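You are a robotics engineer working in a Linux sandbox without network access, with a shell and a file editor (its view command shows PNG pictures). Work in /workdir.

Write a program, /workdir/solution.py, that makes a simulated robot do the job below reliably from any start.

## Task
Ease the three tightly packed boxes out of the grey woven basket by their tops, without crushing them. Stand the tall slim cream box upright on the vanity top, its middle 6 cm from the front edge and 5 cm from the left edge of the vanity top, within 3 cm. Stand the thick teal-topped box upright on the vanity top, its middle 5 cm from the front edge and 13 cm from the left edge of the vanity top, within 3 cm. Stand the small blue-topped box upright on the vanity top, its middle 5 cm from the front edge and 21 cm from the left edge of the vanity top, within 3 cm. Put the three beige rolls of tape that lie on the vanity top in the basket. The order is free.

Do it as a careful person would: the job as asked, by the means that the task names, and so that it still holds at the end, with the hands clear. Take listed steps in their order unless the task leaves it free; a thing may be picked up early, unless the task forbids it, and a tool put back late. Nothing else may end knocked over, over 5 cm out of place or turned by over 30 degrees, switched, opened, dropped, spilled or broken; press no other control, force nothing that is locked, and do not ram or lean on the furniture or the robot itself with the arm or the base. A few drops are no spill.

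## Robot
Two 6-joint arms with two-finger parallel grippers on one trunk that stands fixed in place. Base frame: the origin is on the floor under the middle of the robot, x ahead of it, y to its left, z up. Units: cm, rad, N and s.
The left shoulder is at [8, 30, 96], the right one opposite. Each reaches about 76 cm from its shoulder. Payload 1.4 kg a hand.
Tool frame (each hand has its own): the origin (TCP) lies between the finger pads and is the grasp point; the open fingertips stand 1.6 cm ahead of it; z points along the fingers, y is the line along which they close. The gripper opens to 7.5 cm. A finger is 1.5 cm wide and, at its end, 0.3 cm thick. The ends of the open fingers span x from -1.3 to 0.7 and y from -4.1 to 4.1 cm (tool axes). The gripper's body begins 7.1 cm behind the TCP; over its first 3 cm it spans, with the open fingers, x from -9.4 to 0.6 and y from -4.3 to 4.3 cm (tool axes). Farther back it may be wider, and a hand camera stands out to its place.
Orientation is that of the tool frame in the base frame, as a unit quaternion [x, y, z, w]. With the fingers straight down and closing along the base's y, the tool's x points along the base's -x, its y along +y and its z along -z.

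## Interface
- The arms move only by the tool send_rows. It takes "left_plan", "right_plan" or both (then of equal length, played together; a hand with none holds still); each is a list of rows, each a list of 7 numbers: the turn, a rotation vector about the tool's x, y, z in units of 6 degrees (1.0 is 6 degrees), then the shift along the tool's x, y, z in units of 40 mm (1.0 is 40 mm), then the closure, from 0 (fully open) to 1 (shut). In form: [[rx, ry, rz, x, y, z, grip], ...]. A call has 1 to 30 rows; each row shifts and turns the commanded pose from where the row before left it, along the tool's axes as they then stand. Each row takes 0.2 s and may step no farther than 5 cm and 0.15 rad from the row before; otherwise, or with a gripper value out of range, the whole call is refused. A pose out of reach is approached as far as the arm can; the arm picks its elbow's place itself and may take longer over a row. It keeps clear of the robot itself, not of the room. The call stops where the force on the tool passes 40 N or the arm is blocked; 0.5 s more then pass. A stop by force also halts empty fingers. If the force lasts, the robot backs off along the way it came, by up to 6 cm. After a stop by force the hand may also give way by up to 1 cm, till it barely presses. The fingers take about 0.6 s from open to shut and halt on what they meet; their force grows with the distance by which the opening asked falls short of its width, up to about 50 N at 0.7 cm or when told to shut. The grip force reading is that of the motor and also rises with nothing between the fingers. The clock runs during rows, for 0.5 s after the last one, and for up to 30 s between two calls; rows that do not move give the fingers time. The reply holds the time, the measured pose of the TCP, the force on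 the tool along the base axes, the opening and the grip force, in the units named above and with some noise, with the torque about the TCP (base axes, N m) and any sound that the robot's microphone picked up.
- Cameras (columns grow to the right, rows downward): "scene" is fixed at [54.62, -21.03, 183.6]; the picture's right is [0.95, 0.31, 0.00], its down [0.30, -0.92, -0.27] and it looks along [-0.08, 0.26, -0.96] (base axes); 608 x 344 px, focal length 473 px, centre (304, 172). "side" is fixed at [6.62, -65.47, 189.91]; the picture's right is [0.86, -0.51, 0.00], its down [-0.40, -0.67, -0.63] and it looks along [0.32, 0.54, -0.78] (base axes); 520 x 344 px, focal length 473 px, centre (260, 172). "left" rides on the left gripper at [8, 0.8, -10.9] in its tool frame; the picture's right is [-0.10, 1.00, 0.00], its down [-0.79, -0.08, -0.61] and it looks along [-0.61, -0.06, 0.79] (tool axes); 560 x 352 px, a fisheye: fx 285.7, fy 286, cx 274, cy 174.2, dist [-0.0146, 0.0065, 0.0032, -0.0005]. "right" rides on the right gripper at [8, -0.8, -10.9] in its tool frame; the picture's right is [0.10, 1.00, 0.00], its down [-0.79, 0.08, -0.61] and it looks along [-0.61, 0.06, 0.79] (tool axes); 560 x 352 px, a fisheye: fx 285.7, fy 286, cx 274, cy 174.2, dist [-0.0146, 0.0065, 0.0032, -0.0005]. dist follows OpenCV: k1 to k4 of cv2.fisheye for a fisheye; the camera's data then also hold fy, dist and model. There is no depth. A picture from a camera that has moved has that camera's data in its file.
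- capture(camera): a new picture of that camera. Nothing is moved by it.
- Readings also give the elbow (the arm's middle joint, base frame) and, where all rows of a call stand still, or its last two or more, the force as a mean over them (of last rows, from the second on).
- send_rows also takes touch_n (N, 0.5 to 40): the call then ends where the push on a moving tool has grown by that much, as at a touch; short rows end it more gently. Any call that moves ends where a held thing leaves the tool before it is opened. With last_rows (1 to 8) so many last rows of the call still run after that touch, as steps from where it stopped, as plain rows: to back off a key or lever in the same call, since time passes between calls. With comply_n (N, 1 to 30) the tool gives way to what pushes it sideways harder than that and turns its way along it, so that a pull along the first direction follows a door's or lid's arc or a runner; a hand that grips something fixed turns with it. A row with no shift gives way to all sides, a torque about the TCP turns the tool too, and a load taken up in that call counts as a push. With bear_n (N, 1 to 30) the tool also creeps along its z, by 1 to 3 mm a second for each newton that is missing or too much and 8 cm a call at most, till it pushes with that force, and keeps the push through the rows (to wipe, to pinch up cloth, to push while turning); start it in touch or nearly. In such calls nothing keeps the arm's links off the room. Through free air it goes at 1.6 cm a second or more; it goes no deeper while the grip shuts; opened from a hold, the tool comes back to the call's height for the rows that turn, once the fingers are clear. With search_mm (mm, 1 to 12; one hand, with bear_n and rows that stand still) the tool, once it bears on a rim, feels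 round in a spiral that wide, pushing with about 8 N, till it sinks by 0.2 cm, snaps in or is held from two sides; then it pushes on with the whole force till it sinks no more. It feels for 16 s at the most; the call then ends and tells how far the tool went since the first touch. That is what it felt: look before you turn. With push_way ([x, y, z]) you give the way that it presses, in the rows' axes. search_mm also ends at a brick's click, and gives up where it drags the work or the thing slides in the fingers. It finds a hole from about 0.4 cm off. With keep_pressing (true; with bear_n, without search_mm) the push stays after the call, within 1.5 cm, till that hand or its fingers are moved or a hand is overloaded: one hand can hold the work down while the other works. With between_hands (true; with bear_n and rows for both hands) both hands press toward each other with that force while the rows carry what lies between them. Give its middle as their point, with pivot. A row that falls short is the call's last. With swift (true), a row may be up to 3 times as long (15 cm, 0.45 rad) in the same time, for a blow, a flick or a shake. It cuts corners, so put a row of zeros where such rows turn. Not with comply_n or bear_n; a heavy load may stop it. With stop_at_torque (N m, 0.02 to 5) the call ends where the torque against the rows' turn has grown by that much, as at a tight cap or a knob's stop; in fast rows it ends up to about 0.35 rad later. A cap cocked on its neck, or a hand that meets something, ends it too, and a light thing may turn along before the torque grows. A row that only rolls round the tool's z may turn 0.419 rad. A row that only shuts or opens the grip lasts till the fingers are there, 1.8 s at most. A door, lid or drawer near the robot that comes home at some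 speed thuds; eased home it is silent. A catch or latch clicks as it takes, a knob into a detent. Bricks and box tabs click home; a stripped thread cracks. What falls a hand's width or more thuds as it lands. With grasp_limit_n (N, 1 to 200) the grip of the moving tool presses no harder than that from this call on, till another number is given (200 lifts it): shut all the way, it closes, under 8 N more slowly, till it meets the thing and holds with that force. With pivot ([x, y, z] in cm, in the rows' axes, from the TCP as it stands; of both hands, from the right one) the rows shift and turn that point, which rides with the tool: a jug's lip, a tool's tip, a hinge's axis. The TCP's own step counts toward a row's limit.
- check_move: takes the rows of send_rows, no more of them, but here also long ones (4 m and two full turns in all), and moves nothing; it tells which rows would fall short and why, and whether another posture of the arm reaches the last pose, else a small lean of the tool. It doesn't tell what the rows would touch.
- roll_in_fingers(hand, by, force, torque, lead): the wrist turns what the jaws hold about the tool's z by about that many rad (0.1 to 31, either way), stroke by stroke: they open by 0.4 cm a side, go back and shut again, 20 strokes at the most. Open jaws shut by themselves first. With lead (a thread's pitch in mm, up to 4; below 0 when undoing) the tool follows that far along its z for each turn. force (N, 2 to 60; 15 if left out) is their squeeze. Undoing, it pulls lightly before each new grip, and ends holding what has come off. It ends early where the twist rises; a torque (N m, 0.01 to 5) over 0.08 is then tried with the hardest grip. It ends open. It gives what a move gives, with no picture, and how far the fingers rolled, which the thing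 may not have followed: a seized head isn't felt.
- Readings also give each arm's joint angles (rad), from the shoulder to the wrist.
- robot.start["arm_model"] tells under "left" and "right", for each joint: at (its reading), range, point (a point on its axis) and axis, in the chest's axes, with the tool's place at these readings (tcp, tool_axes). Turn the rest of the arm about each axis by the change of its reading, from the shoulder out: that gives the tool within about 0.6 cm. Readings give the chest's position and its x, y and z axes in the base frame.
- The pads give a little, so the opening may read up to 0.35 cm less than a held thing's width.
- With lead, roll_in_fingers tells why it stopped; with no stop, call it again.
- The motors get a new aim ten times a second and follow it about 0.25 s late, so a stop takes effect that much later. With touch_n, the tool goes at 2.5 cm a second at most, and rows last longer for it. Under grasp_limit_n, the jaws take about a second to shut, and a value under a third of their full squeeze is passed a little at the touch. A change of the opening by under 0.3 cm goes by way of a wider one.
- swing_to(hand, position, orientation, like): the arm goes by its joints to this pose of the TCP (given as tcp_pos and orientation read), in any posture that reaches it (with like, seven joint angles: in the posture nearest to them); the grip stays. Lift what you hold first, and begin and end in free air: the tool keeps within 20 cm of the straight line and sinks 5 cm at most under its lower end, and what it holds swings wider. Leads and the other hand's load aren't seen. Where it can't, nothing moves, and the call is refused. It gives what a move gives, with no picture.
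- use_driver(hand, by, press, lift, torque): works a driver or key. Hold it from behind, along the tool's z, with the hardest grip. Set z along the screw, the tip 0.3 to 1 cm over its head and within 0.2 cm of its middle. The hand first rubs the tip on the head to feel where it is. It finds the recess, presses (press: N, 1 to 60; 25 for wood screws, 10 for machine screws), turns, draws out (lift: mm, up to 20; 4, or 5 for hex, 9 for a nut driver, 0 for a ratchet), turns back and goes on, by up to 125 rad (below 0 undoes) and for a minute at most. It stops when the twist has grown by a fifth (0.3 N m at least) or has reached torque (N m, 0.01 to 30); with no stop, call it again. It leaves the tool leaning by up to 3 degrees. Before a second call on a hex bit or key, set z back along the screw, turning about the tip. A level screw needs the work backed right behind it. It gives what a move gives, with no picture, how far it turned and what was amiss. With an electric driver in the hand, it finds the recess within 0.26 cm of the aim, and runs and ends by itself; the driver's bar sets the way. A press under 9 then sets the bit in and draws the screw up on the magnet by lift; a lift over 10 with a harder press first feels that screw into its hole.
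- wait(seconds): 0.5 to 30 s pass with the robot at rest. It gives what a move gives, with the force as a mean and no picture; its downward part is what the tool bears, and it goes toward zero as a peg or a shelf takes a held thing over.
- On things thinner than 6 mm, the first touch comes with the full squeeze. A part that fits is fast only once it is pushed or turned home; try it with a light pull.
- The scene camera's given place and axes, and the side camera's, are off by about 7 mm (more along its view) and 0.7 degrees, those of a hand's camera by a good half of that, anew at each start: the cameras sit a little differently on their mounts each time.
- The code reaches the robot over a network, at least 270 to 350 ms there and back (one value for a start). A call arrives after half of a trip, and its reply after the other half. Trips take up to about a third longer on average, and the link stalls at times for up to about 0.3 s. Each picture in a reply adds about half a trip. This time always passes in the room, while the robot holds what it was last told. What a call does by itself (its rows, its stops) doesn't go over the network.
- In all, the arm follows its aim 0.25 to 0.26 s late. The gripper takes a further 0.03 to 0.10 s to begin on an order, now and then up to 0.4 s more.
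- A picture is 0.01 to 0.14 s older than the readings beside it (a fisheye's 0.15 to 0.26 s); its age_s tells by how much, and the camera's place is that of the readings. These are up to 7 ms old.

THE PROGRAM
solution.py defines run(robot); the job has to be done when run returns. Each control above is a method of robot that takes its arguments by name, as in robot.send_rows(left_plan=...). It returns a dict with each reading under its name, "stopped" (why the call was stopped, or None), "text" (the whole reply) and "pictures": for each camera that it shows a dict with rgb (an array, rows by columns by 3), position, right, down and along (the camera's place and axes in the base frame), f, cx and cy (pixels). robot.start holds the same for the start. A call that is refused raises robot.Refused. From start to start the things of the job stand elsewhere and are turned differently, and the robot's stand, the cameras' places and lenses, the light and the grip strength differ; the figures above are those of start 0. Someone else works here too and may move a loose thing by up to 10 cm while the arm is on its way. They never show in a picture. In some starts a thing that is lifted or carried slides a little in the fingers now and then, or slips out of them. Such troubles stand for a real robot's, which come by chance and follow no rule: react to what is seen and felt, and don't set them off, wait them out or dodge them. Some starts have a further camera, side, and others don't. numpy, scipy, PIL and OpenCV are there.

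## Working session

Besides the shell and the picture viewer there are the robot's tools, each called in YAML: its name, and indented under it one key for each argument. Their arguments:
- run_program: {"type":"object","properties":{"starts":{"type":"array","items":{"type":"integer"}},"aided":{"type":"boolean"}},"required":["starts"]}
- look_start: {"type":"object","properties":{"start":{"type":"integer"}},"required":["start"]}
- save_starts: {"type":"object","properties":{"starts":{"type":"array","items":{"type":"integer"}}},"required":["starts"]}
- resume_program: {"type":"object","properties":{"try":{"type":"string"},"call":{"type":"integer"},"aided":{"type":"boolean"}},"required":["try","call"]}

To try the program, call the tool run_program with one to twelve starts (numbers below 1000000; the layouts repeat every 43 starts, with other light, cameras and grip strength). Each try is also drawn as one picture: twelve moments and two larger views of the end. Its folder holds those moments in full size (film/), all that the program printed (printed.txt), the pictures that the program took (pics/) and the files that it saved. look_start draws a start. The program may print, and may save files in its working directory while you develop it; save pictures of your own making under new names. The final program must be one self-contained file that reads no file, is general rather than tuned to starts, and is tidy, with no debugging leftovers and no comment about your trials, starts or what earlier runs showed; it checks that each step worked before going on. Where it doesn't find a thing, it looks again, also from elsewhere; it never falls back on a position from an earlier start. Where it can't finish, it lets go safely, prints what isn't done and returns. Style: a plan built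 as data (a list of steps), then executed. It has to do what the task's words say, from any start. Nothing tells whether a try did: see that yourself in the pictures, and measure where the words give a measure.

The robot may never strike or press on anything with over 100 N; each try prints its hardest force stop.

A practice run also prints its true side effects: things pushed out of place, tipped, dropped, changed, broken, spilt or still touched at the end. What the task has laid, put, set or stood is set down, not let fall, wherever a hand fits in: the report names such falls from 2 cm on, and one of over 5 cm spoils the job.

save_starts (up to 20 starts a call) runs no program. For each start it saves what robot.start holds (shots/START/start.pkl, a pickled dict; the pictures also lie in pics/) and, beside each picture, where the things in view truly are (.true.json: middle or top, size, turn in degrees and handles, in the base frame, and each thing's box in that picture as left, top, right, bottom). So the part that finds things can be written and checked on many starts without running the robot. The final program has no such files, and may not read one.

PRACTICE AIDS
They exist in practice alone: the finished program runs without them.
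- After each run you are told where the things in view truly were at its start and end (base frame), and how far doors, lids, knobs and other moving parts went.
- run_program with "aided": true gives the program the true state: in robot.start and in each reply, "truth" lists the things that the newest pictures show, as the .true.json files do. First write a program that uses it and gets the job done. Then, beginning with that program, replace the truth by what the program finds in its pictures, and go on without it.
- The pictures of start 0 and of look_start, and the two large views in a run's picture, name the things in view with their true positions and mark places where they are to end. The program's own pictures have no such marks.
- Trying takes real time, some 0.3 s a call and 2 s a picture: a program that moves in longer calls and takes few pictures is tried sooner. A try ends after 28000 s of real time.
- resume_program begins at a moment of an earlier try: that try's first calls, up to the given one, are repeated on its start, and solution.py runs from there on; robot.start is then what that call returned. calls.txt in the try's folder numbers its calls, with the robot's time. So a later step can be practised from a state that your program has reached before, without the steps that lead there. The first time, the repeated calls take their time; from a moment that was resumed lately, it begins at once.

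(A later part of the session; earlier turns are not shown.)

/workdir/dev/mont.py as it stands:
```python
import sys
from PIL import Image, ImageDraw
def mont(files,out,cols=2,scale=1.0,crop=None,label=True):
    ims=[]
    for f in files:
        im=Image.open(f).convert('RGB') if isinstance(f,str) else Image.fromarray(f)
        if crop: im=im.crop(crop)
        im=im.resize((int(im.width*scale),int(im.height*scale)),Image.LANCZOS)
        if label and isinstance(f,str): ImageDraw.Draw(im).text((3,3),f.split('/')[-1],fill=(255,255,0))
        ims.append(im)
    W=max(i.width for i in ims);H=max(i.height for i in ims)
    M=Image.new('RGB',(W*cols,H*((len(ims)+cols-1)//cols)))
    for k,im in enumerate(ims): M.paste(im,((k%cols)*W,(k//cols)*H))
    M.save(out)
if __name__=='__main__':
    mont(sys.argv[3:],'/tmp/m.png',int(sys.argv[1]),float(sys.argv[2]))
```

View /workdir/runs/049_start1138/film.png

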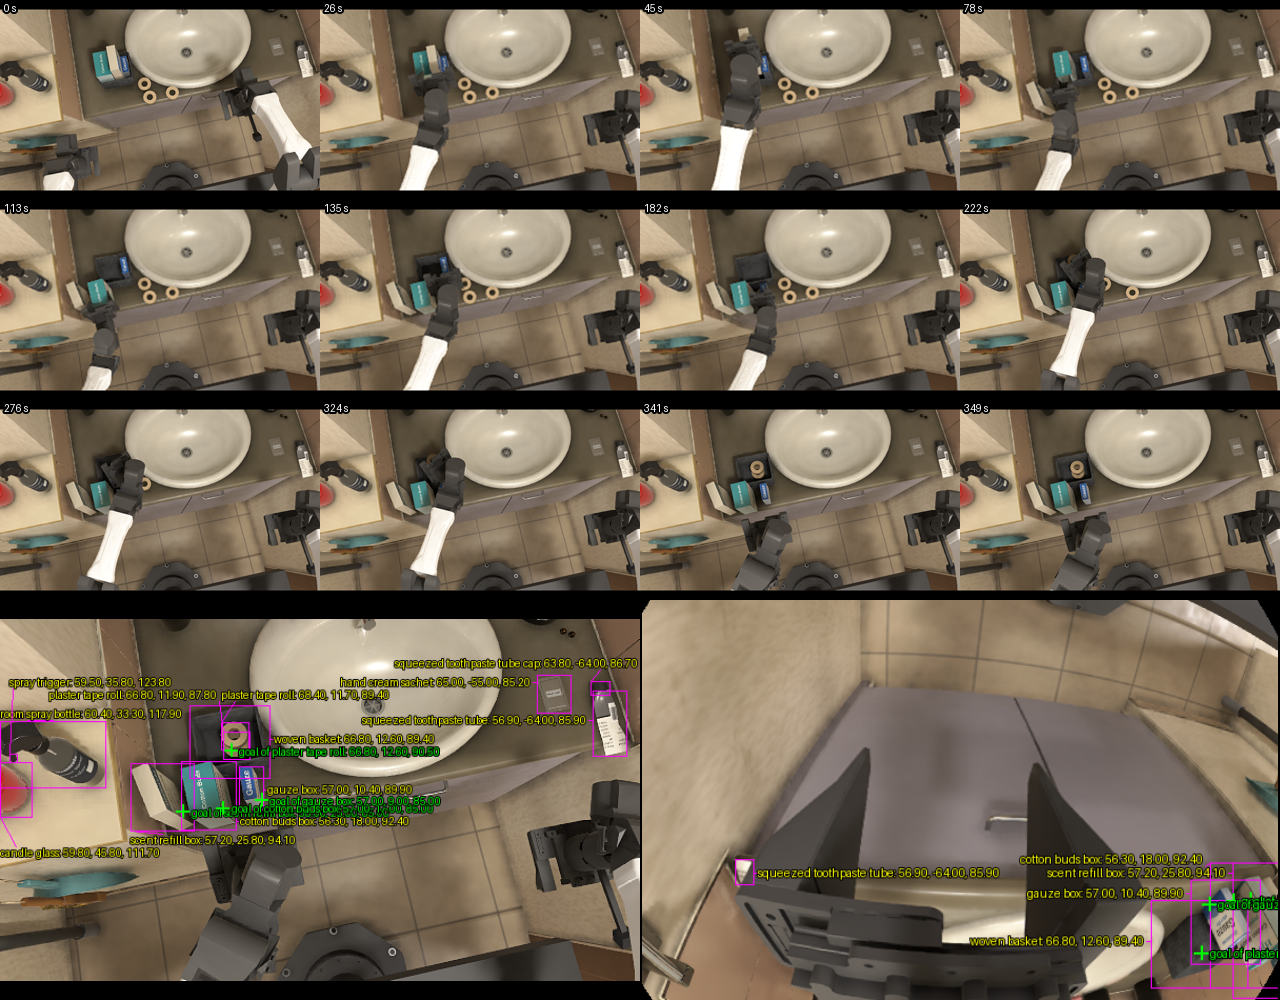

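run_program:
  starts: [1142,1143,1144,1145,1146,1147,1148,1149,1150,1151,1152,1153]

```text
start 1142: the program ran to its end; ended at 378 s after 211 calls; force stops 0; side effects: none; picture: runs/050_start1142/film.png
truly, at the start (base frame, cm): scent refill box middle [67.2, -2.9, 94.5], turned 0.0 degrees; vanity top left end top [66.0, 3.5, 85.0], turned -90.0 degrees; cotton buds box middle [67.2, 1.5, 92.8], turned 0.0 degrees; gauze box middle [67.2, -5.8, 90.3], turned 0.0 degrees; plaster tape roll middle [60.5, -11.6, 85.8], turned -90.0 degrees; woven basket middle [67.2, -1.6, 89.4], turned -90.0 degrees; plaster tape roll middle [54.7, -12.6, 85.8], turned -90.0 degrees; plaster tape roll middle [55.5, -21.0, 85.8], turned 84.0 degrees; hand brush middle [45.2, 43.2, 74.8], turned -90.0 degrees; dustpan middle [48.2, 43.2, 73.6], turned -90.0 degrees; first aid tin middle [56.2, 41.8, 111.1], turned -90.0 degrees; candle glass middle [59.8, 30.8, 111.7], turned -90.0 degrees; first aid tin lid middle [56.2, 41.8, 115.5], turned to -0.0 degrees (shut 0.0, open 100.0); room spray bottle middle [60.4, 18.3, 117.9], turned -160.0 degrees; toothpaste box middle [58.4, 51.4, 113.0], turned -87.0 degrees
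truly, at the end (base frame, cm): scent refill box middle [57.7, 10.9, 94.1], turned 12.0 degrees; vanity top left end top [66.0, 3.5, 85.0], turned -90.0 degrees; cotton buds box middle [56.7, 3.5, 92.4], turned 4.0 degrees; gauze box middle [56.8, -4.6, 89.9], turned -2.0 degrees; plaster tape roll middle [67.4, -1.4, 89.4], turned -62.0 degrees; woven basket middle [67.0, -1.3, 89.4], turned -90.0 degrees; plaster tape roll middle [65.5, -2.0, 87.8], turned -63.0 degrees; plaster tape roll middle [66.7, -2.5, 86.2], turned 148.0 degrees; first aid tin middle [56.2, 41.8, 111.1], turned -90.0 degrees; candle glass middle [59.8, 30.8, 111.7], turned -90.0 degrees; room spray bottle middle [60.4, 18.3, 117.9], turned -160.0 degrees; first aid tin lid middle [56.2, 41.8, 115.5], turned to -0.0 degrees (shut 0.0, open 100.0); spray trigger middle [59.5, 20.8, 123.8], turned to -0.0 degrees (shut 0.0, open 22.0); hand brush middle [45.2, 43.2, 74.8], turned -90.0 degrees; toothpaste box middle [58.4, 51.4, 113.0], turned -87.0 degrees; dustpan middle [48.2, 43.2, 73.6], turned -90.0 degrees
truly, parts that move: first aid tin lid turns from 0 (shut) to 100 (open) degrees: -0 at the start, -0 to -0 on the way, -0 at the end; spray trigger turns from 0 (shut) to 22 (open) degrees: -0 at the start, -0 to -0 on the way, -0 at the end; soap dispenser pump slides from 0 (shut) to 14 (open) mm: -0 at the start, -0 to -0 on the way, -0 at the end; heater stop valve turns from 0 (shut) to 90 (open) degrees: 90 at the start, 90 to 90 on the way, 90 at the end; green purge knob turns from 0 (shut) to 90 (open) degrees: 0 at the start, 0 to 0 on the way, 0 at the end

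start 1143: the program ran to its end; ended at 423 s after 228 calls; force stops 0; side effects: none; picture: runs/050_start1143/film.png
truly, at the start (base frame, cm): scent refill box middle [62.2, 7.1, 94.5], turned 0.0 degrees; vanity top left end top [61.0, 13.5, 85.0], turned -90.0 degrees; cotton buds box middle [62.2, 11.5, 92.8], turned 0.0 degrees; gauze box middle [62.2, 4.2, 90.3], turned 0.0 degrees; plaster tape roll middle [55.5, -1.6, 85.8], turned -90.0 degrees; woven basket middle [62.2, 8.4, 89.4], turned -90.0 degrees; plaster tape roll middle [49.7, -2.6, 85.8], turned -90.0 degrees; plaster tape roll middle [49.7, -8.6, 85.8], turned -90.0 degrees; hand brush middle [40.2, 53.2, 74.8], turned -90.0 degrees; dustpan middle [43.2, 53.2, 73.6], turned -90.0 degrees; hand cream sachet middle [60.0, -60.0, 85.2], turned -90.0 degrees; squeezed toothpaste tube middle [51.9, -69.0, 85.9], turned -90.0 degrees; candle glass middle [54.8, 40.8, 111.7], turned -90.0 degrees; squeezed toothpaste tube cap middle [58.8, -69.0, 86.7], turned -90.0 degrees; first aid tin middle [51.2, 51.8, 111.1], turned -90.0 degrees
truly, at the end (base frame, cm): scent refill box middle [52.4, 20.5, 94.1], turned 12.0 degrees; vanity top left end top [61.0, 13.5, 85.0], turned -90.0 degrees; cotton buds box middle [51.7, 13.4, 92.4], turned 8.0 degrees; gauze box middle [51.8, 5.4, 89.9], turned -1.0 degrees; plaster tape roll middle [64.3, 8.4, 87.8], turned -77.0 degrees; woven basket middle [62.0, 8.4, 89.4], turned -90.0 degrees; plaster tape roll middle [59.7, 11.6, 87.0], turned -77.0 degrees; plaster tape roll middle [63.7, 8.4, 86.2], turned -38.0 degrees; candle glass middle [54.8, 40.8, 111.7], turned -90.0 degrees; room spray bottle middle [55.4, 28.3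, 117.9], turned -160.0 degrees; first aid tin middle [51.2, 51.8, 111.1], turned -90.0 degrees; first aid tin lid middle [51.2, 51.8, 115.5], turned to -0.0 degrees (shut 0.0, open 100.0); spray trigger middle [54.5, 30.8, 123.8], turned to -0.0 degrees (shut 0.0, open 22.0); eucalyptus lotion bottle middle [61.5, 50.2, 115.9], turned -70.0 degrees; toothpaste box middle [53.4, 61.4, 113.0], turned -87.0 degrees; hand brush middle [40.2, 53.2, 74.8], turned -90.0 degrees
truly, parts that move: first aid tin lid turns from 0 (shut) to 100 (open) degrees: -0 at the start, -0 to -0 on the way, -0 at the end; spray trigger turns from 0 (shut) to 22 (open) degrees: -0 at the start, -0 to -0 on the way, -0 at the end; soap dispenser pump slides from 0 (shut) to 14 (open) mm: -0 at the start, -0 to -0 on the way, -0 at the end; basin tap lever turns from 0 (shut) to 25 (open) degrees: -0 at the start, -0 to -0 on the way, -0 at the end; left vanity door turns from 0 (shut) to 88 (open) degrees: 0 at the start, 0 to 0 on the way, 0 at the end; basin tap heat collar turns from 45 (shut) to -45 (open) degrees: 0 at the start, 0 to 0 on the way, 0 at the end
put roll 3 of 3 in the basket: a move was stopped: stopped in row 5 (left hand): the held thing left the tool; the commanded pose is now the measured one

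start 1144: the program ran to its end; ended at 355 s after 202 calls; force stops 0; side effects: none; picture: runs/050_start1144/film.png
truly, at the start (base frame, cm): scent refill box middle [67.2, 6.2, 94.5], turned 0.0 degrees; vanity top left end top [66.0, 13.5, 85.0], turned -90.0 degrees; cotton buds box middle [67.2, 10.6, 92.8], turned 0.0 degrees; gauze box middle [67.2, 3.3, 90.3], turned 0.0 degrees; plaster tape roll middle [60.5, -2.5, 85.8], turned -90.0 degrees; woven basket middle [67.2, 7.5, 89.4], turned -90.0 degrees; plaster tape roll middle [54.7, -3.5, 85.8], turned -90.0 degrees; plaster tape roll middle [54.8, -11.2, 85.8], turned 179.0 degrees; hand brush middle [45.2, 53.2, 74.8], turned -90.0 degrees; dustpan middle [48.2, 53.2, 73.6], turned -90.0 degrees; candle glass middle [59.8, 40.8, 111.7], turned -90.0 degrees; hand cream sachet middle [65.0, -60.0, 85.2], turned -90.0 degrees; first aid tin middle [56.2, 51.8, 111.1], turned -90.0 degrees; room spray bottle middle [60.4, 28.3, 117.9], turned -160.0 degrees; squeezed toothpaste tube middle [56.9, -69.0, 85.9], turned -90.0 degrees; first aid tin lid middle [56.2, 51.8, 115.5], turned to -0.0 degrees (shut 0.0, open 100.0)
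truly, at the end (base frame, cm): scent refill box middle [57.2, 20.0, 94.1], turned 13.0 degrees; vanity top left end top [66.0, 13.5, 85.0], turned -90.0 degrees; cotton buds box middle [56.7, 12.7, 92.4], turned 4.0 degrees; gauze box middle [56.8, 5.0, 89.9], turned 0.0 degrees; plaster tape roll middle [69.0, 2.6, 87.8], turned 0.0 degrees; woven basket middle [66.9, 7.7, 89.4], turned -90.0 degrees; plaster tape roll middle [64.4, 5.8, 86.2], turned -62.0 degrees; plaster tape roll middle [70.1, 8.8, 87.8], turned -116.0 degrees; room spray bottle middle [60.4, 28.3, 117.9], turned -160.0 degrees; spray trigger middle [59.5, 30.8, 123.8], turned to -0.0 degrees (shut 0.0, open 22.0); candle glass middle [59.8, 40.8, 111.7], turned -90.0 degrees; squeezed toothpaste tube middle [56.9, -69.0, 85.9], turned -90.0 degrees; hand cream sachet middle [65.0, -60.0, 85.2], turned -90.0 degrees
truly, parts that move: first aid tin lid turns from 0 (shut) to 100 (open) degrees: -0 at the start, -0 to -0 on the way, -0 at the end; spray trigger turns from 0 (shut) to 22 (open) degrees: -0 at the start, -0 to -0 on the way, -0 at the end; soap dispenser pump slides from 0 (shut) to 14 (open) mm: -0 at the start, -0 to -0 on the way, -0 at the end; heater stop valve turns from 0 (shut) to 90 (open) degrees: 90 at the start, 90 to 90 on the way, 90 at the end; left vanity door turns from 0 (shut) to 88 (open) degrees: 0 at the start, 0 to 0 on the way, 0 at the end; basin tap lever turns from 0 (shut) to 25 (open) degrees: -0 at the start, -0 to -0 on the way, -0 at the end; basin tap heat collar turns from 45 (shut) to -45 (open) degrees: 0 at the start, 0 to 0 on the way, 0 at the end

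start 1145: the program ran to its end; ended at 348 s after 196 calls; force stops 0; side effects: none; picture: runs/050_start1145/film.png
truly, at the start (base frame, cm): scent refill box middle [67.2, 2.4, 94.5], turned 0.0 degrees; vanity top left end top [66.0, 8.5, 85.0], turned -90.0 degrees; cotton buds box middle [67.2, 6.8, 92.8], turned 0.0 degrees; gauze box middle [67.2, -0.5, 90.3], turned 0.0 degrees; plaster tape roll middle [60.5, -6.3, 85.8], turned -90.0 degrees; woven basket middle [67.2, 3.7, 89.4], turned -90.0 degrees; plaster tape roll middle [54.7, -7.3, 85.8], turned -90.0 degrees; plaster tape roll middle [54.8, -15.0, 85.8], turned 106.0 degrees; hand brush middle [45.2, 48.2, 74.8], turned -90.0 degrees; dustpan middle [48.2, 48.2, 73.6], turned -90.0 degrees; candle glass middle [59.8, 35.8, 111.7], turned -90.0 degrees; first aid tin middle [56.2, 46.8, 111.1], turned -90.0 degrees; first aid tin lid middle [56.2, 46.8, 115.5], turned to -0.0 degrees (shut 0.0, open 100.0); room spray bottle middle [60.4, 23.3, 117.9], turned -160.0 degrees; hand cream sachet middle [65.0, -65.0, 85.2], turned -90.0 degrees
truly, at the end (base frame, cm): scent refill box middle [56.8, 15.0, 94.1], turned 11.0 degrees; vanity top left end top [66.0, 8.5, 85.0], turned -90.0 degrees; cotton buds box middle [56.4, 7.8, 92.4], turned 4.0 degrees; gauze box middle [56.4, -0.1, 89.9], turned 0.0 degrees; plaster tape roll middle [64.5, 3.8, 87.1], turned 67.0 degrees; woven basket middle [67.0, 3.8, 89.4], turned -90.0 degrees; plaster tape roll middle [69.5, 3.3, 87.8], turned -72.0 degrees; plaster tape roll middle [69.0, 2.7, 86.2], turned 88.0 degrees; candle glass middle [59.8, 35.8, 111.7], turned -90.0 degrees; first aid tin middle [56.2, 46.8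, 111.1], turned -90.0 degrees; first aid tin lid middle [56.2, 46.8, 115.5], turned to -0.0 degrees (shut 0.0, open 100.0); room spray bottle middle [60.4, 23.3, 117.9], turned -160.0 degrees; spray trigger middle [59.5, 25.8, 123.8], turned to -0.0 degrees (shut 0.0, open 22.0); hand brush middle [45.2, 48.2, 74.8], turned -90.0 degrees; toothpaste box middle [58.4, 56.4, 113.0], turned -87.0 degrees; eucalyptus lotion bottle middle [66.5, 45.2, 115.9], turned -70.0 degrees
truly, parts that move: first aid tin lid turns from 0 (shut) to 100 (open) degrees: -0 at the start, -0 to -0 on the way, -0 at the end; spray trigger turns from 0 (shut) to 22 (open) degrees: -0 at the start, -0 to -0 on the way, -0 at the end; soap dispenser pump slides from 0 (shut) to 14 (open) mm: -0 at the start, -0 to -0 on the way, -0 at the end; heater stop valve turns from 0 (shut) to 90 (open) degrees: 90 at the start, 90 to 90 on the way, 90 at the end; green purge knob turns from 0 (shut) to 90 (open) degrees: 0 at the start, 0 to 0 on the way, 0 at the end

start 1146: the program ran to its end; ended at 614 s after 369 calls; force stops 0; side effects: none; picture: runs/050_start1146/film.png
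truly, at the start (base frame, cm): scent refill box middle [67.2, 2.9, 94.5], turned 0.0 degrees; vanity top left end top [66.0, 8.5, 85.0], turned -90.0 degrees; cotton buds box middle [67.2, 7.3, 92.8], turned 0.0 degrees; gauze box middle [67.2, 0.0, 90.3], turned 0.0 degrees; plaster tape roll middle [60.5, -5.8, 85.8], turned -90.0 degrees; woven basket middle [67.2, 4.2, 89.4], turned -90.0 degrees; plaster tape roll middle [54.7, -6.8, 85.8], turned -90.0 degrees; plaster tape roll middle [54.9, -15.3, 85.8], turned 111.0 degrees; hand brush middle [45.2, 48.2, 74.8], turned -90.0 degrees; dustpan middle [48.2, 48.2, 73.6], turned -90.0 degrees; candle glass middle [59.8, 35.8, 111.7], turned -90.0 degrees; first aid tin middle [56.2, 46.8, 111.1], turned -90.0 degrees; first aid tin lid middle [56.2, 46.8, 115.5], turned to -0.0 degrees (shut 0.0, open 100.0); room spray bottle middle [60.4, 23.3, 117.9], turned -160.0 degrees; hand cream sachet middle [65.0, -65.0, 85.2], turned -90.0 degrees
truly, at the end (base frame, cm): scent refill box middle [56.9, 15.1, 94.1], turned 13.0 degrees; vanity top left end top [66.0, 8.5, 85.0], turned -90.0 degrees; cotton buds box middle [55.6, 8.1, 92.4], turned 5.0 degrees; gauze box middle [56.8, 0.0, 89.9], turned -1.0 degrees; plaster tape roll middle [66.8, 4.7, 87.8], turned -108.0 degrees; woven basket middle [65.9, 4.9, 89.4], turned -88.0 degrees; plaster tape roll middle [63.6, 2.5, 86.2], turned -75.0 degrees; plaster tape roll middle [67.9, 5.4, 86.2], turned 155.0 degrees; candle glass middle [59.8, 35.8, 111.7], turned -90.0 degrees; first aid tin middle [56.2, 46.8, 111.1], turned -90.0 degrees; room spray bottle middle [60.4, 23.3, 117.9], turned -160.0 degrees; first aid tin lid middle [56.2, 46.8, 115.5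], turned to -0.0 degrees (shut 0.0, open 100.0); spray trigger middle [59.5, 25.8, 123.8], turned to -0.0 degrees (shut 0.0, open 22.0); hand brush middle [45.2, 48.2, 74.8], turned -90.0 degrees; toothpaste box middle [58.4, 56.4, 113.0], turned -87.0 degrees; dustpan middle [48.2, 48.2, 73.6], turned -90.0 degrees
truly, parts that move: first aid tin lid turns from 0 (shut) to 100 (open) degrees: -0 at the start, -0 to -0 on the way, -0 at the end; spray trigger turns from 0 (shut) to 22 (open) degrees: -0 at the start, -0 to -0 on the way, -0 at the end; soap dispenser pump slides from 0 (shut) to 14 (open) mm: -0 at the start, -0 to -0 on the way, -0 at the end; heater stop valve turns from 0 (shut) to 90 (open) degrees: 90 at the start, 90 to 90 on the way, 90 at the end; green purge knob turns from 0 (shut) to 90 (open) degrees: 0 at the start, 0 to 0 on the way, 0 at the end; left vanity door turns from 0 (shut) to 88 (open) degrees: 0 at the start, 0 to 0 on the way, 0 at the end; basin tap lever turns from 0 (shut) to 25 (open) degrees: -0 at the start, -0 to -0 on the way, -0 at the end
stand the cream box 6 cm from the front edge and 5 cm from the left edge: the cream is not where it should be
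stand the cream box 6 cm from the front edge and 5 cm from the left edge: the cream is not where it should be
stand the cream box 6 cm from the front edge and 5 cm from the left edge: the cream is not where it should be
stand the cream box 6 cm from the front edge and 5 cm from the left edge: the cream is not where it should be
stand the cream box 6 cm from the front edge and 5 cm from the left edge: the cream has slid down in the fingers
stand the teal box 5 cm from the front edge and 13 cm from the left edge: a move was stopped: stopped in row 7 (left hand): the held thing left the tool; the commanded pose is now the measured one
stand the teal box 5 cm from the front edge and 13 cm from the left edge: a move was stopped: stopped in row 7 (left hand): the held thing left the tool; the commanded pose is now the measured one

start 1147: the program ran to its end; ended at 460 s after 260 calls; force stops 0; side effects: none; picture: runs/050_start1147/film.png
truly, at the start (base frame, cm): scent refill box middle [67.2, 6.2, 94.5], turned 0.0 degrees; vanity top left end top [66.0, 13.5, 85.0], turned -90.0 degrees; cotton buds box middle [67.2, 10.6, 92.8], turned 0.0 degrees; gauze box middle [67.2, 3.3, 90.3], turned 0.0 degrees; plaster tape roll middle [60.5, -2.5, 85.8], turned -90.0 degrees; woven basket middle [67.2, 7.5, 89.4], turned -90.0 degrees; plaster tape roll middle [54.7, -3.5, 85.8], turned -90.0 degrees; plaster tape roll middle [54.1, -11.3, 85.8], turned -5.0 degrees; hand brush middle [45.2, 53.2, 74.8], turned -90.0 degrees; dustpan middle [48.2, 53.2, 73.6], turned -90.0 degrees; candle glass middle [59.8, 40.8, 111.7], turned -90.0 degrees; hand cream sachet middle [65.0, -60.0, 85.2], turned -90.0 degrees; first aid tin middle [56.2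, 51.8, 111.1], turned -90.0 degrees; room spray bottle middle [60.4, 28.3, 117.9], turned -160.0 degrees; squeezed toothpaste tube middle [56.9, -69.0, 85.9], turned -90.0 degrees
truly, at the end (base frame, cm): scent refill box middle [57.3, 20.4, 94.1], turned 13.0 degrees; vanity top left end top [66.0, 13.5, 85.0], turned -90.0 degrees; cotton buds box middle [56.3, 12.5, 92.4], turned 2.0 degrees; gauze box middle [56.9, 5.1, 89.9], turned 0.0 degrees; plaster tape roll middle [66.5, 7.2, 87.8], turned -54.0 degrees; woven basket middle [66.8, 7.8, 89.4], turned -90.0 degrees; plaster tape roll middle [68.7, 10.4, 86.2], turned 66.0 degrees; plaster tape roll middle [66.0, 5.2, 86.2], turned 23.0 degrees; room spray bottle middle [60.4, 28.3, 117.9], turned -160.0 degrees; candle glass middle [59.8, 40.8, 111.7], turned -90.0 degrees; first aid tin middle [56.2, 51.8, 111.1], turned -90.0 degrees; spray trigger middle [59.5, 30.8, 123.8], turned to -0.0 degrees (shut 0.0, open 22.0); first aid tin lid middle [56.2, 51.8, 115.5], turned to -0.0 degrees (shut 0.0, open 100.0)
truly, parts that move: spray trigger turns from 0 (shut) to 22 (open) degrees: -0 at the start, -0 to -0 on the way, -0 at the end; soap dispenser pump slides from 0 (shut) to 14 (open) mm: -0 at the start, -0 to -0 on the way, -0 at the end; first aid tin lid turns from 0 (shut) to 100 (open) degrees: -0 at the start, -0 to -0 on the way, -0 at the end; heater stop valve turns from 0 (shut) to 90 (open) degrees: 90 at the start, 90 to 90 on the way, 90 at the end; basin tap lever turns from 0 (shut) to 25 (open) degrees: -0 at the start, -0 to -0 on the way, -0 at the end; left vanity door turns from 0 (shut) to 88 (open) degrees: 0 at the start, 0 to 0 on the way, 0 at the end; basin tap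 heat collar turns from 45 (shut) to -45 (open) degrees: 0 at the start, 0 to 0 on the way, 0 at the end
stand the teal box 5 cm from the front edge and 13 cm from the left edge: the teal has slid down in the fingers
put roll 2 of 3 in the basket: a move was stopped: stopped in row 5 (left hand): the held thing left the tool; the commanded pose is now the measured one

start 1148: the program ran to its end; ended at 405 s after 240 calls; force stops 0; side effects: none; picture: runs/050_start1148/film.png
truly, at the start (base frame, cm): scent refill box middle [72.2, 12.6, 94.5], turned 0.0 degrees; vanity top left end top [71.0, 18.5, 85.0], turned -90.0 degrees; cotton buds box middle [72.2, 17.0, 92.8], turned 0.0 degrees; gauze box middle [72.2, 9.7, 90.3], turned 0.0 degrees; plaster tape roll middle [65.5, 3.9, 85.8], turned -90.0 degrees; woven basket middle [72.2, 13.9, 89.4], turned -90.0 degrees; plaster tape roll middle [59.7, 2.9, 85.8], turned -90.0 degrees; plaster tape roll middle [59.7, -3.1, 85.8], turned -90.0 degrees; hand cream sachet middle [70.0, -55.0, 85.2], turned -90.0 degrees; hand brush middle [50.2, 58.2, 74.8], turned -90.0 degrees; squeezed toothpaste tube middle [61.9, -64.0, 85.9], turned -90.0 degrees; dustpan middle [53.2, 58.2, 73.6], turned -90.0 degrees; candle glass middle [64.8, 45.8, 111.7], turned -90.0 degrees; room spray bottle middle [65.4, 33.3, 117.9], turned -160.0 degrees; squeezed toothpaste tube cap middle [68.8, -64.0, 86.7], turned -90.0 degrees
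truly, at the end (base frame, cm): scent refill box middle [61.9, 25.5, 94.1], turned 12.0 degrees; vanity top left end top [71.0, 18.5, 85.0], turned -90.0 degrees; cotton buds box middle [61.6, 18.0, 92.4], turned 3.0 degrees; gauze box middle [61.5, 10.3, 89.9], turned 0.0 degrees; plaster tape roll middle [71.4, 12.5, 87.8], turned -91.0 degrees; woven basket middle [71.9, 13.9, 89.4], turned -90.0 degrees; plaster tape roll middle [72.6, 11.4, 86.2], turned -35.0 degrees; plaster tape roll middle [72.6, 17.4, 86.2], turned 34.0 degrees; room spray bottle middle [65.4, 33.3, 117.9], turned -160.0 degrees; spray trigger middle [64.5, 35.8, 123.8], turned to -0.0 degrees (shut 0.0, open 22.0); candle glass middle [64.8, 45.8, 111.7], turned -90.0 degrees; squeezed toothpaste tube middle [61.9, -64.0, 85.9], turned -90.0 degrees
truly, parts that move: spray trigger turns from 0 (shut) to 22 (open) degrees: -0 at the start, -0 to -0 on the way, -0 at the end; soap dispenser pump slides from 0 (shut) to 14 (open) mm: -0 at the start, -0 to -0 on the way, -0 at the end; first aid tin lid turns from 0 (shut) to 100 (open) degrees: -0 at the start, -0 to -0 on the way, -0 at the end; green purge knob turns from 0 (shut) to 90 (open) degrees: 0 at the start, 0 to 0 on the way, 0 at the end; basin tap lever turns from 0 (shut) to 25 (open) degrees: -0 at the start, -0 to -0 on the way, -0 at the end; left vanity door turns from 0 (shut) to 88 (open) degrees: 0 at the start, 0 to 0 on the way, 0 at the end; basin tap heat collar turns from 45 (shut) to -45 (open) degrees: 0 at the start, 0 to 0 on the way, 0 at the end
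stand the blue box 5 cm from the front edge and 21 cm from the left edge: a move was stopped: stopped in row 1 (left hand): the held thing left the tool; the commanded pose is now the measured one

start 1149: the program ran to its end; ended at 351 s after 205 calls; force stops 0; side effects: none; picture: runs/050_start1149/film.png
truly, at the start (base frame, cm): scent refill box middle [67.2, 6.2, 94.5], turned 0.0 degrees; vanity top left end top [66.0, 13.5, 85.0], turned -90.0 degrees; cotton buds box middle [67.2, 10.6, 92.8], turned 0.0 degrees; gauze box middle [67.2, 3.3, 90.3], turned 0.0 degrees; plaster tape roll middle [60.5, -2.5, 85.8], turned -90.0 degrees; woven basket middle [67.2, 7.5, 89.4], turned -90.0 degrees; plaster tape roll middle [54.7, -3.5, 85.8], turned -90.0 degrees; plaster tape roll middle [54.8, -12.2, 85.8], turned 87.0 degrees; hand brush middle [45.2, 53.2, 74.8], turned -90.0 degrees; dustpan middle [48.2, 53.2, 73.6], turned -90.0 degrees; candle glass middle [59.8, 40.8, 111.7], turned -90.0 degrees; hand cream sachet middle [65.0, -60.0, 85.2], turned -90.0 degrees; first aid tin middle [56.2, 51.8, 111.1], turned -90.0 degrees; room spray bottle middle [60.4, 28.3, 117.9], turned -160.0 degrees; squeezed toothpaste tube middle [56.9, -69.0, 85.9], turned -90.0 degrees; first aid tin lid middle [56.2, 51.8, 115.5], turned to -0.0 degrees (shut 0.0, open 100.0)
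truly, at the end (base frame, cm): scent refill box middle [56.7, 20.3, 94.1], turned 14.0 degrees; vanity top left end top [66.0, 13.5, 85.0], turned -90.0 degrees; cotton buds box middle [56.2, 12.8, 92.4], turned 1.0 degrees; gauze box middle [56.4, 4.9, 89.9], turned -1.0 degrees; plaster tape roll middle [69.4, 10.2, 87.8], turned -73.0 degrees; woven basket middle [66.8, 7.7, 89.4], turned -90.0 degrees; plaster tape roll middle [66.9, 6.6, 86.2], turned -70.0 degrees; plaster tape roll middle [66.7, 6.7, 87.8], turned 126.0 degrees; candle glass middle [59.8, 40.8, 111.7], turned -90.0 degrees; room spray bottle middle [60.4, 28.3, 117.9], turned -160.0 degrees; first aid tin middle [56.2, 51.8, 111.1], turned -90.0 degrees; first aid tin lid middle [56.2, 51.8, 115.5], turned to -0.0 degrees (shut 0.0, open 100.0); spray trigger middle [59.5, 30.8, 123.8], turned to -0.0 degrees (shut 0.0, open 22.0); hand brush middle [45.2, 53.2, 74.8], turned -90.0 degrees
truly, parts that move: first aid tin lid turns from 0 (shut) to 100 (open) degrees: -0 at the start, -0 to -0 on the way, -0 at the end; spray trigger turns from 0 (shut) to 22 (open) degrees: -0 at the start, -0 to -0 on the way, -0 at the end; soap dispenser pump slides from 0 (shut) to 14 (open) mm: -0 at the start, -0 to -0 on the way, -0 at the end; left vanity door turns from 0 (shut) to 88 (open) degrees: 0 at the start, 0 to 0 on the way, 0 at the end; basin tap lever turns from 0 (shut) to 25 (open) degrees: -0 at the start, -0 to -0 on the way, -0 at the end

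start 1150: the program ran to its end; ended at 349 s after 201 calls; force stops 0; side effects: none; picture: runs/050_start1150/film.png
truly, at the start (base frame, cm): scent refill box middle [62.2, 6.2, 94.5], turned 0.0 degrees; vanity top left end top [61.0, 13.5, 85.0], turned -90.0 degrees; cotton buds box middle [62.2, 10.6, 92.8], turned 0.0 degrees; gauze box middle [62.2, 3.3, 90.3], turned 0.0 degrees; plaster tape roll middle [55.5, -2.5, 85.8], turned -90.0 degrees; woven basket middle [62.2, 7.5, 89.4], turned -90.0 degrees; plaster tape roll middle [49.7, -3.5, 85.8], turned -90.0 degrees; plaster tape roll middle [49.0, -15.1, 85.8], turned -87.0 degrees; hand brush middle [40.2, 53.2, 74.8], turned -90.0 degrees; dustpan middle [43.2, 53.2, 73.6], turned -90.0 degrees; hand cream sachet middle [60.0, -60.0, 85.2], turned -90.0 degrees; squeezed toothpaste tube middle [51.9, -69.0, 85.9], turned -90.0 degrees; candle glass middle [54.8, 40.8, 111.7], turned -90.0 degrees; squeezed toothpaste tube cap middle [58.8, -69.0, 86.7], turned -90.0 degrees; first aid tin middle [51.2, 51.8, 111.1], turned -90.0 degrees
truly, at the end (base frame, cm): scent refill box middle [51.7, 20.4, 94.1], turned 14.0 degrees; vanity top left end top [61.0, 13.5, 85.0], turned -90.0 degrees; cotton buds box middle [51.5, 12.8, 92.4], turned 5.0 degrees; gauze box middle [51.8, 5.2, 89.9], turned 0.0 degrees; plaster tape roll middle [63.4, 8.1, 89.4], turned -50.0 degrees; woven basket middle [61.7, 7.7, 89.4], turned -90.0 degrees; plaster tape roll middle [63.3, 8.1, 86.2], turned -58.0 degrees; plaster tape roll middle [62.4, 7.1, 87.8], turned -49.0 degrees; candle glass middle [54.8, 40.8, 111.7], turned -90.0 degrees; room spray bottle middle [55.4, 28.3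, 117.9], turned -160.0 degrees; first aid tin middle [51.2, 51.8, 111.1], turned -90.0 degrees; first aid tin lid middle [51.2, 51.8, 115.5], turned to -0.0 degrees (shut 0.0, open 100.0); spray trigger middle [54.5, 30.8, 123.8], turned to -0.0 degrees (shut 0.0, open 22.0); eucalyptus lotion bottle middle [61.5, 50.2, 115.9], turned -70.0 degrees; toothpaste box middle [53.4, 61.4, 113.0], turned -87.0 degrees; hand brush middle [40.2, 53.2, 74.8], turned -90.0 degrees
truly, parts that move: spray trigger turns from 0 (shut) to 22 (open) degrees: -0 at the start, -0 to -0 on the way, -0 at the end; soap dispenser pump slides from 0 (shut) to 14 (open) mm: -0 at the start, -0 to -0 on the way, -0 at the end; first aid tin lid turns from 0 (shut) to 100 (open) degrees: -0 at the start, -0 to -0 on the way, -0 at the end; left vanity door turns from 0 (shut) to 88 (open) degrees: 0 at the start, 0 to 0 on the way, 0 at the end; basin tap lever turns from 0 (shut) to 25 (open) degrees: -0 at the start, -0 to -0 on the way, -0 at the end

start 1151: the program ran to its end; ended at 336 s after 204 calls; force stops 0; side effects: none; picture: runs/050_start1151/film.png
truly, at the start (base frame, cm): scent refill box middle [67.2, 6.2, 94.5], turned 0.0 degrees; vanity top left end top [66.0, 13.5, 85.0], turned -90.0 degrees; cotton buds box middle [67.2, 10.6, 92.8], turned 0.0 degrees; gauze box middle [67.2, 3.3, 90.3], turned 0.0 degrees; plaster tape roll middle [60.5, -2.5, 85.8], turned -90.0 degrees; woven basket middle [67.2, 7.5, 89.4], turned -90.0 degrees; plaster tape roll middle [54.7, -3.5, 85.8], turned -90.0 degrees; plaster tape roll middle [55.6, -10.4, 85.8], turned 80.0 degrees; hand brush middle [45.2, 53.2, 74.8], turned -90.0 degrees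; dustpan middle [48.2, 53.2, 73.6], turned -90.0 degrees; candle glass middle [59.8, 40.8, 111.7], turned -90.0 degrees; hand cream sachet middle [65.0, -60.0, 85.2], turned -90.0 degrees; first aid tin middle [56.2, 51.8, 111.1], turned -90.0 degrees; room spray bottle middle [60.4, 28.3, 117.9], turned -160.0 degrees; first aid tin lid middle [56.2, 51.8, 115.5], turned to -0.0 degrees (shut 0.0, open 100.0); squeezed toothpaste tube middle [56.9, -69.0, 85.9], turned -90.0 degrees
truly, at the end (base frame, cm): scent refill box middle [57.3, 20.8, 94.1], turned 12.0 degrees; vanity top left end top [66.0, 13.5, 85.0], turned -90.0 degrees; cotton buds box middle [56.8, 13.3, 92.4], turned 5.0 degrees; gauze box middle [56.9, 5.5, 89.9], turned -1.0 degrees; plaster tape roll middle [69.4, 7.8, 88.3], turned -69.0 degrees; woven basket middle [66.9, 7.7, 89.4], turned -90.0 degrees; plaster tape roll middle [68.2, 7.3, 86.2], turned -45.0 degrees; plaster tape roll middle [64.5, 7.1, 87.3], turned 140.0 degrees; room spray bottle middle [60.4, 28.3, 117.9], turned -160.0 degrees; spray trigger middle [59.5, 30.8, 123.8], turned to -0.0 degrees (shut 0.0, open 22.0); candle glass middle [59.8, 40.8, 111.7], turned -90.0 degrees; squeezed toothpaste tube middle [56.9, -69.0, 85.9], turned -90.0 degrees; hand cream sachet middle [65.0, -60.0, 85.2], turned -90.0 degrees
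truly, parts that move: first aid tin lid turns from 0 (shut) to 100 (open) degrees: -0 at the start, -0 to -0 on the way, -0 at the end; spray trigger turns from 0 (shut) to 22 (open) degrees: -0 at the start, -0 to -0 on the way, -0 at the end; soap dispenser pump slides from 0 (shut) to 14 (open) mm: -0 at the start, -0 to -0 on the way, -0 at the end; heater stop valve turns from 0 (shut) to 90 (open) degrees: 90 at the start, 90 to 90 on the way, 90 at the end; left vanity door turns from 0 (shut) to 88 (open) degrees: 0 at the start, 0 to 0 on the way, 0 at the end; basin tap lever turns from 0 (shut) to 25 (open) degrees: -0 at the start, -0 to -0 on the way, -0 at the end; basin tap heat collar turns from 45 (shut) to -45 (open) degrees: 0 at the start, 0 to 0 on the way, 0 at the end

start 1152: the program ran to its end; ended at 353 s after 196 calls; force stops 0; side effects: none; picture: runs/050_start1152/film.png
truly, at the start (base frame, cm): scent refill box middle [67.2, 12.3, 94.5], turned 0.0 degrees; vanity top left end top [66.0, 18.5, 85.0], turned -90.0 degrees; cotton buds box middle [67.2, 16.7, 92.8], turned 0.0 degrees; gauze box middle [67.2, 9.4, 90.3], turned 0.0 degrees; plaster tape roll middle [60.5, 3.6, 85.8], turned -90.0 degrees; woven basket middle [67.2, 13.6, 89.4], turned -90.0 degrees; plaster tape roll middle [54.7, 2.6, 85.8], turned -90.0 degrees; plaster tape roll middle [54.6, -5.9, 85.8], turned -72.0 degrees; hand cream sachet middle [65.0, -55.0, 85.2], turned -90.0 degrees; squeezed toothpaste tube middle [56.9, -64.0, 85.9], turned -90.0 degrees; hand brush middle [45.2, 58.2, 74.8], turned -90.0 degrees; candle glass middle [59.8, 45.8, 111.7], turned -90.0 degrees; dustpan middle [48.2, 58.2, 73.6], turned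 -90.0 degrees; room spray bottle middle [60.4, 33.3, 117.9], turned -160.0 degrees; squeezed toothpaste tube cap middle [63.8, -64.0, 86.7], turned -90.0 degrees; first aid tin middle [56.2, 56.8, 111.1], turned -90.0 degrees
truly, at the end (base frame, cm): scent refill box middle [56.9, 25.2, 94.1], turned 13.0 degrees; vanity top left end top [66.0, 18.5, 85.0], turned -90.0 degrees; cotton buds box middle [56.7, 17.5, 92.4], turned 5.0 degrees; gauze box middle [56.5, 9.9, 89.9], turned -1.0 degrees; plaster tape roll middle [63.1, 10.9, 87.8], turned -79.0 degrees; woven basket middle [66.8, 13.6, 89.4], turned -90.0 degrees; plaster tape roll middle [67.9, 11.7, 87.8], turned -82.0 degrees; plaster tape roll middle [68.2, 12.9, 86.2], turned -35.0 degrees; room spray bottle middle [60.4, 33.3, 117.9], turned -160.0 degrees; spray trigger middle [59.5, 35.8, 123.8], turned to -0.0 degrees (shut 0.0, open 22.0); squeezed toothpaste tube middle [56.9, -64.0, 85.9], turned -90.0 degrees; candle glass middle [59.8, 45.8, 111.7], turned -90.0 degrees; hand cream sachet middle [65.0, -55.0, 85.2], turned -90.0 degrees; squeezed toothpaste tube cap middle [63.8, -64.0, 86.7], turned -90.0 degrees
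truly, parts that move: spray trigger turns from 0 (shut) to 22 (open) degrees: -0 at the start, -0 to -0 on the way, -0 at the end; soap dispenser pump slides from 0 (shut) to 14 (open) mm: -0 at the start, -0 to -0 on the way, -0 at the end; first aid tin lid turns from 0 (shut) to 100 (open) degrees: -0 at the start, -0 to -0 on the way, -0 at the end; basin tap lever turns from 0 (shut) to 25 (open) degrees: -0 at the start, -0 to -0 on the way, -0 at the end; left vanity door turns from 0 (shut) to 88 (open) degrees: 0 at the start, 0 to 0 on the way, 0 at the end; basin tap heat collar turns from 45 (shut) to -45 (open) degrees: 0 at the start, 0 to 0 on the way, 0 at the end

start 1153: the program ran to its end; ended at 355 s after 199 calls; force stops 0; side effects: none; picture: runs/050_start1153/film.png
truly, at the start (base frame, cm): scent refill box middle [62.2, 2.7, 94.5], turned 0.0 degrees; vanity top left end top [61.0, 8.5, 85.0], turned -90.0 degrees; cotton buds box middle [62.2, 7.1, 92.8], turned 0.0 degrees; gauze box middle [62.2, -0.2, 90.3], turned 0.0 degrees; plaster tape roll middle [55.5, -6.0, 85.8], turned -90.0 degrees; woven basket middle [62.2, 4.0, 89.4], turned -90.0 degrees; plaster tape roll middle [49.7, -7.0, 85.8], turned -90.0 degrees; plaster tape roll middle [49.7, -17.4, 85.8], turned -9.0 degrees; hand brush middle [40.2, 48.2, 74.8], turned -90.0 degrees; dustpan middle [43.2, 48.2, 73.6], turned -90.0 degrees; hand cream sachet middle [60.0, -65.0, 85.2], turned -90.0 degrees; candle glass middle [54.8, 35.8, 111.7], turned -90.0 degrees; first aid tin middle [51.2, 46.8, 111.1], turned -90.0 degrees
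truly, at the end (base frame, cm): scent refill box middle [51.6, 15.4, 94.1], turned 14.0 degrees; vanity top left end top [61.0, 8.5, 85.0], turned -90.0 degrees; cotton buds box middle [51.1, 7.8, 92.4], turned 4.0 degrees; gauze box middle [51.3, 0.0, 89.9], turned 0.0 degrees; plaster tape roll middle [62.8, 4.4, 89.4], turned -61.0 degrees; woven basket middle [61.9, 4.3, 89.4], turned -90.0 degrees; plaster tape roll middle [62.3, 3.7, 87.8], turned -78.0 degrees; plaster tape roll middle [62.1, 2.7, 86.2], turned 64.0 degrees; candle glass middle [54.8, 35.8, 111.7], turned -90.0 degrees; first aid tin middle [51.2, 46.8, 111.1], turned -90.0 degrees; room spray bottle middle [55.4, 23.3, 117.9], turned -160.0 degrees; first aid tin lid middle [51.2, 46.8, 115.5], turned to -0.0 degrees (shut 0.0, open 100.0); spray trigger middle [54.5, 25.8, 123.8], turned to -0.0 degrees (shut 0.0, open 22.0); toothpaste box middle [53.4, 56.4, 113.0], turned -87.0 degrees; eucalyptus lotion bottle middle [61.5, 45.2, 115.9], turned -70.0 degrees; hand brush middle [40.2, 48.2, 74.8], turned -90.0 degrees
truly, parts that move: first aid tin lid turns from 0 (shut) to 100 (open) degrees: -0 at the start, -0 to -0 on the way, -0 at the end; spray trigger turns from 0 (shut) to 22 (open) degrees: -0 at the start, -0 to -0 on the way, -0 at the end; soap dispenser pump slides from 0 (shut) to 14 (open) mm: -0 at the start, -0 to -0 on the way, -0 at the end; green purge knob turns from 0 (shut) to 90 (open) degrees: 0 at the start, 0 to 0 on the way, 0 at the end
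```

```bash
cd /workdir; cmp solution.py bak/solution9.py && echo same; head -75 runs/050_start1146/calls.txt | tr '\n' ';'; echo; ls runs/050_start1146/pics/*.png | head -50 | xargs -n1 basename | tr '\n' ' '; cat dev/rp.py
```

```text
same
1 1.9 s send_rows;2 5.0 s send_rows;3 5.3 s capture;4 13.4 s send_rows;5 14.7 s send_rows;6 15.0 s capture;7 17.8 s capture;8 18.5 s capture;9 19.6 s capture;10 24.3 s send_rows;11 25.8 s send_rows;12 26.1 s capture;13 26.8 s capture;14 28.4 s send_rows;15 28.8 s capture;16 31.1 s send_rows;17 31.5 s capture;18 32.0 s capture;19 36.4 s send_rows;20 37.8 s send_rows;21 38.2 s capture;22 39.1 s capture;23 39.6 s capture;24 40.5 s capture;25 45.4 s send_rows;26 46.8 s send_rows;27 47.2 s capture;28 47.9 s capture;29 50.2 s send_rows;30 50.6 s capture;31 51.2 s capture;32 55.5 s send_rows;33 57.0 s send_rows;34 57.4 s capture;35 58.3 s capture;36 58.9 s capture;37 59.8 s capture;38 64.6 s send_rows;39 66.1 s send_rows;40 66.4 s capture;41 67.1 s capture;42 69.4 s send_rows;43 69.8 s capture;44 70.3 s capture;45 74.7 s send_rows;46 76.2 s send_rows;47 76.5 s capture;48 77.6 s capture;49 78.1 s capture;50 79.0 s capture;51 83.8 s send_rows;52 85.3 s send_rows;53 85.6 s capture;54 86.3 s capture;55 88.6 s send_rows;56 89.0 s capture;57 89.5 s capture;58 93.8 s send_rows;59 95.3 s send_rows;60 95.7 s capture;61 96.6 s capture;62 97.2 s capture;63 98.0 s capture;64 102.8 s send_rows;65 104.3 s send_rows;66 104.7 s capture;67 105.3 s capture;68 107.5 s send_rows;69 108.5 s send_rows;70 108.8 s capture;71 110.9 s send_rows;72 111.2 s capture;73 114.5 s send_rows;74 115.8 s send_rows;75 118.1 s send_rows;
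000_left.png 000_right.png 000_scene.png 000_side.png 003_scene.png 007_left.png 008_scene.png 009_side.png 010_scene.png 014_scene.png 015_left.png 017_left.png 020_scene.png 021_side.png 025_left.png 026_scene.png 027_side.png 028_scene.png 032_scene.png 033_left.png 035_scene.png 036_side.png 040_left.png 041_scene.png 042_side.png 043_scene.png 047_scene.png 048_left.png 050_scene.png 051_side.png 055_left.png 056_scene.png 057_side.png 058_scene.png 062_scene.png 063_left.png 065_scene.png 066_side.png 070_left.png 071_scene.png 072_side.png 073_scene.png 077_scene.png 078_left.png 081_left.png 084_left.png 089_left.png 091_left.png 122_left.png 126_scene.png import sys,glob,os; sys.path[:0]=['/workdir','/workdir/dev']
from solution import *
import solution as S
from mont import mont
S.JOB.append(type('J',(),dict(robot=type('R',(),dict(truth=[],t=0))))())
np.set_printoptions(precision=2,suppress=True,linewidth=170)
def rundir(r): return sorted(glob.glob(f'/workdir/runs/*{r}'))[-1]
def getlog(r): return pickle.load(open(rundir(r)+'/log.pkl','rb'))
def mk(d):
    t=Thing.__new__(Thing); t.__dict__.update(copy.deepcopy(d)); return t
def state(e,side='left'):
    h=Hand.__new__(Hand); h.side=e['cam'] if e['cam'] in SIGN else side; h.__dict__.update(copy.deepcopy(e['hand'])); h.held=h.held and mk(h.held)
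    if isinstance(h.sightings,int): h.sightings=[]; h.__dict__.pop('usual_error',0)
    w=e['world'] and World(vanity_at(*e['world'][:2]),[mk(d) for d in e['world'][2]])
    return h,w
def overlay(v,things,sc=2,flip=True,extra=None):
    im=cv2.resize(v.rgb,None,fx=sc,fy=sc,interpolation=cv2.INTER_CUBIC); im=(255*(im/255.)**.75).astype(np.uint8)
    for t in things:
        P,T=v.visible(t,things)[:2]
        if len(P):
            uv,n=v.edges(t.place(P),T@t.R.T); m=v.match(uv,n)
            for (u,w),x in zip(uv,m): cv2.circle(im,(int((u+.5)*sc),int((w+.5)*sc)),1 if sc>1 else 0,(0,255,0) if x>.3 else (255,0,0),-1)
    return np.ascontiguousarray(im[::-1,::-1]) if flip else im
def after(Lg,k,sc=1.5):
    e=Lg[k]; h,w=state(e); v=View(e['pic'])
    if e['cam'] not in SIGN:
        v.pose=e.get('cams',{}).get(e['cam']) or v.pose
        if hasattr(h,'elbow'): mask_arm(v,h)
        return overlay(v,[*w] if w else [],sc,False)
    mask_hand(v,h); h.held and register_load(h,v,w); v.pose=camera_pose(h); r=register(h,v,[*w],[w.vanity]); return overlay(v,list(w.things.values())+([h.load] if h.held else []),sc)
if __name__=='__main__':
    Lg=getlog(sys.argv[1]); ks=[int(a) for a in sys.argv[2:]]
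    mont([after(Lg,k,1.5 if len(ks)<=4 else 1) for k in ks],'/tmp/m.png',2 if len(ks)<=4 else 3)
import json
def shot(s):
    d=pickle.load(open(f'/workdir/shots/{s}/start.pkl','rb'))
    t=json.load(open(f'/workdir/shots/{s}/pics/000_scene.true.json'))['things']
    v=[x for x in t if 'vanity' in x['name']][0]['top']
    return d,t,v[0]-14,v[1]+11.5
def truecam(v,things):
    P,T=room_edges(v,things); n=v.edges(P,T)[1]; g=np.c_[lattice((4,.2),(4,.2)),np.zeros(41*41)]
    x=np.r_[g[v.match(v.pixels(P-g[:,None]),n).mean(1).argmax()],0,0,0]
    x,_=v.fit(lambda x:v.edges(P,T,nudged(v.pose,x)),x,[1,1,1.5,.012,.012,.012],(3,2,2,1.5),1.0); v.pose=nudged(v.pose,x); return x
```

```bash
cd /workdir; python - <<'EOF'
import cv2,numpy as np
d='runs/050_start1146/pics/'
ims=[cv2.imread(d+n+'_left.png')[::-1,::-1] for n in ('015','017','033','048','063','078')]
m=np.vstack([np.hstack(ims[:2]),np.hstack(ims[2:4]),np.hstack(ims[4:])])
cv2.imwrite('/tmp/m.png',m)
EOF
```

```text
(no output)
```

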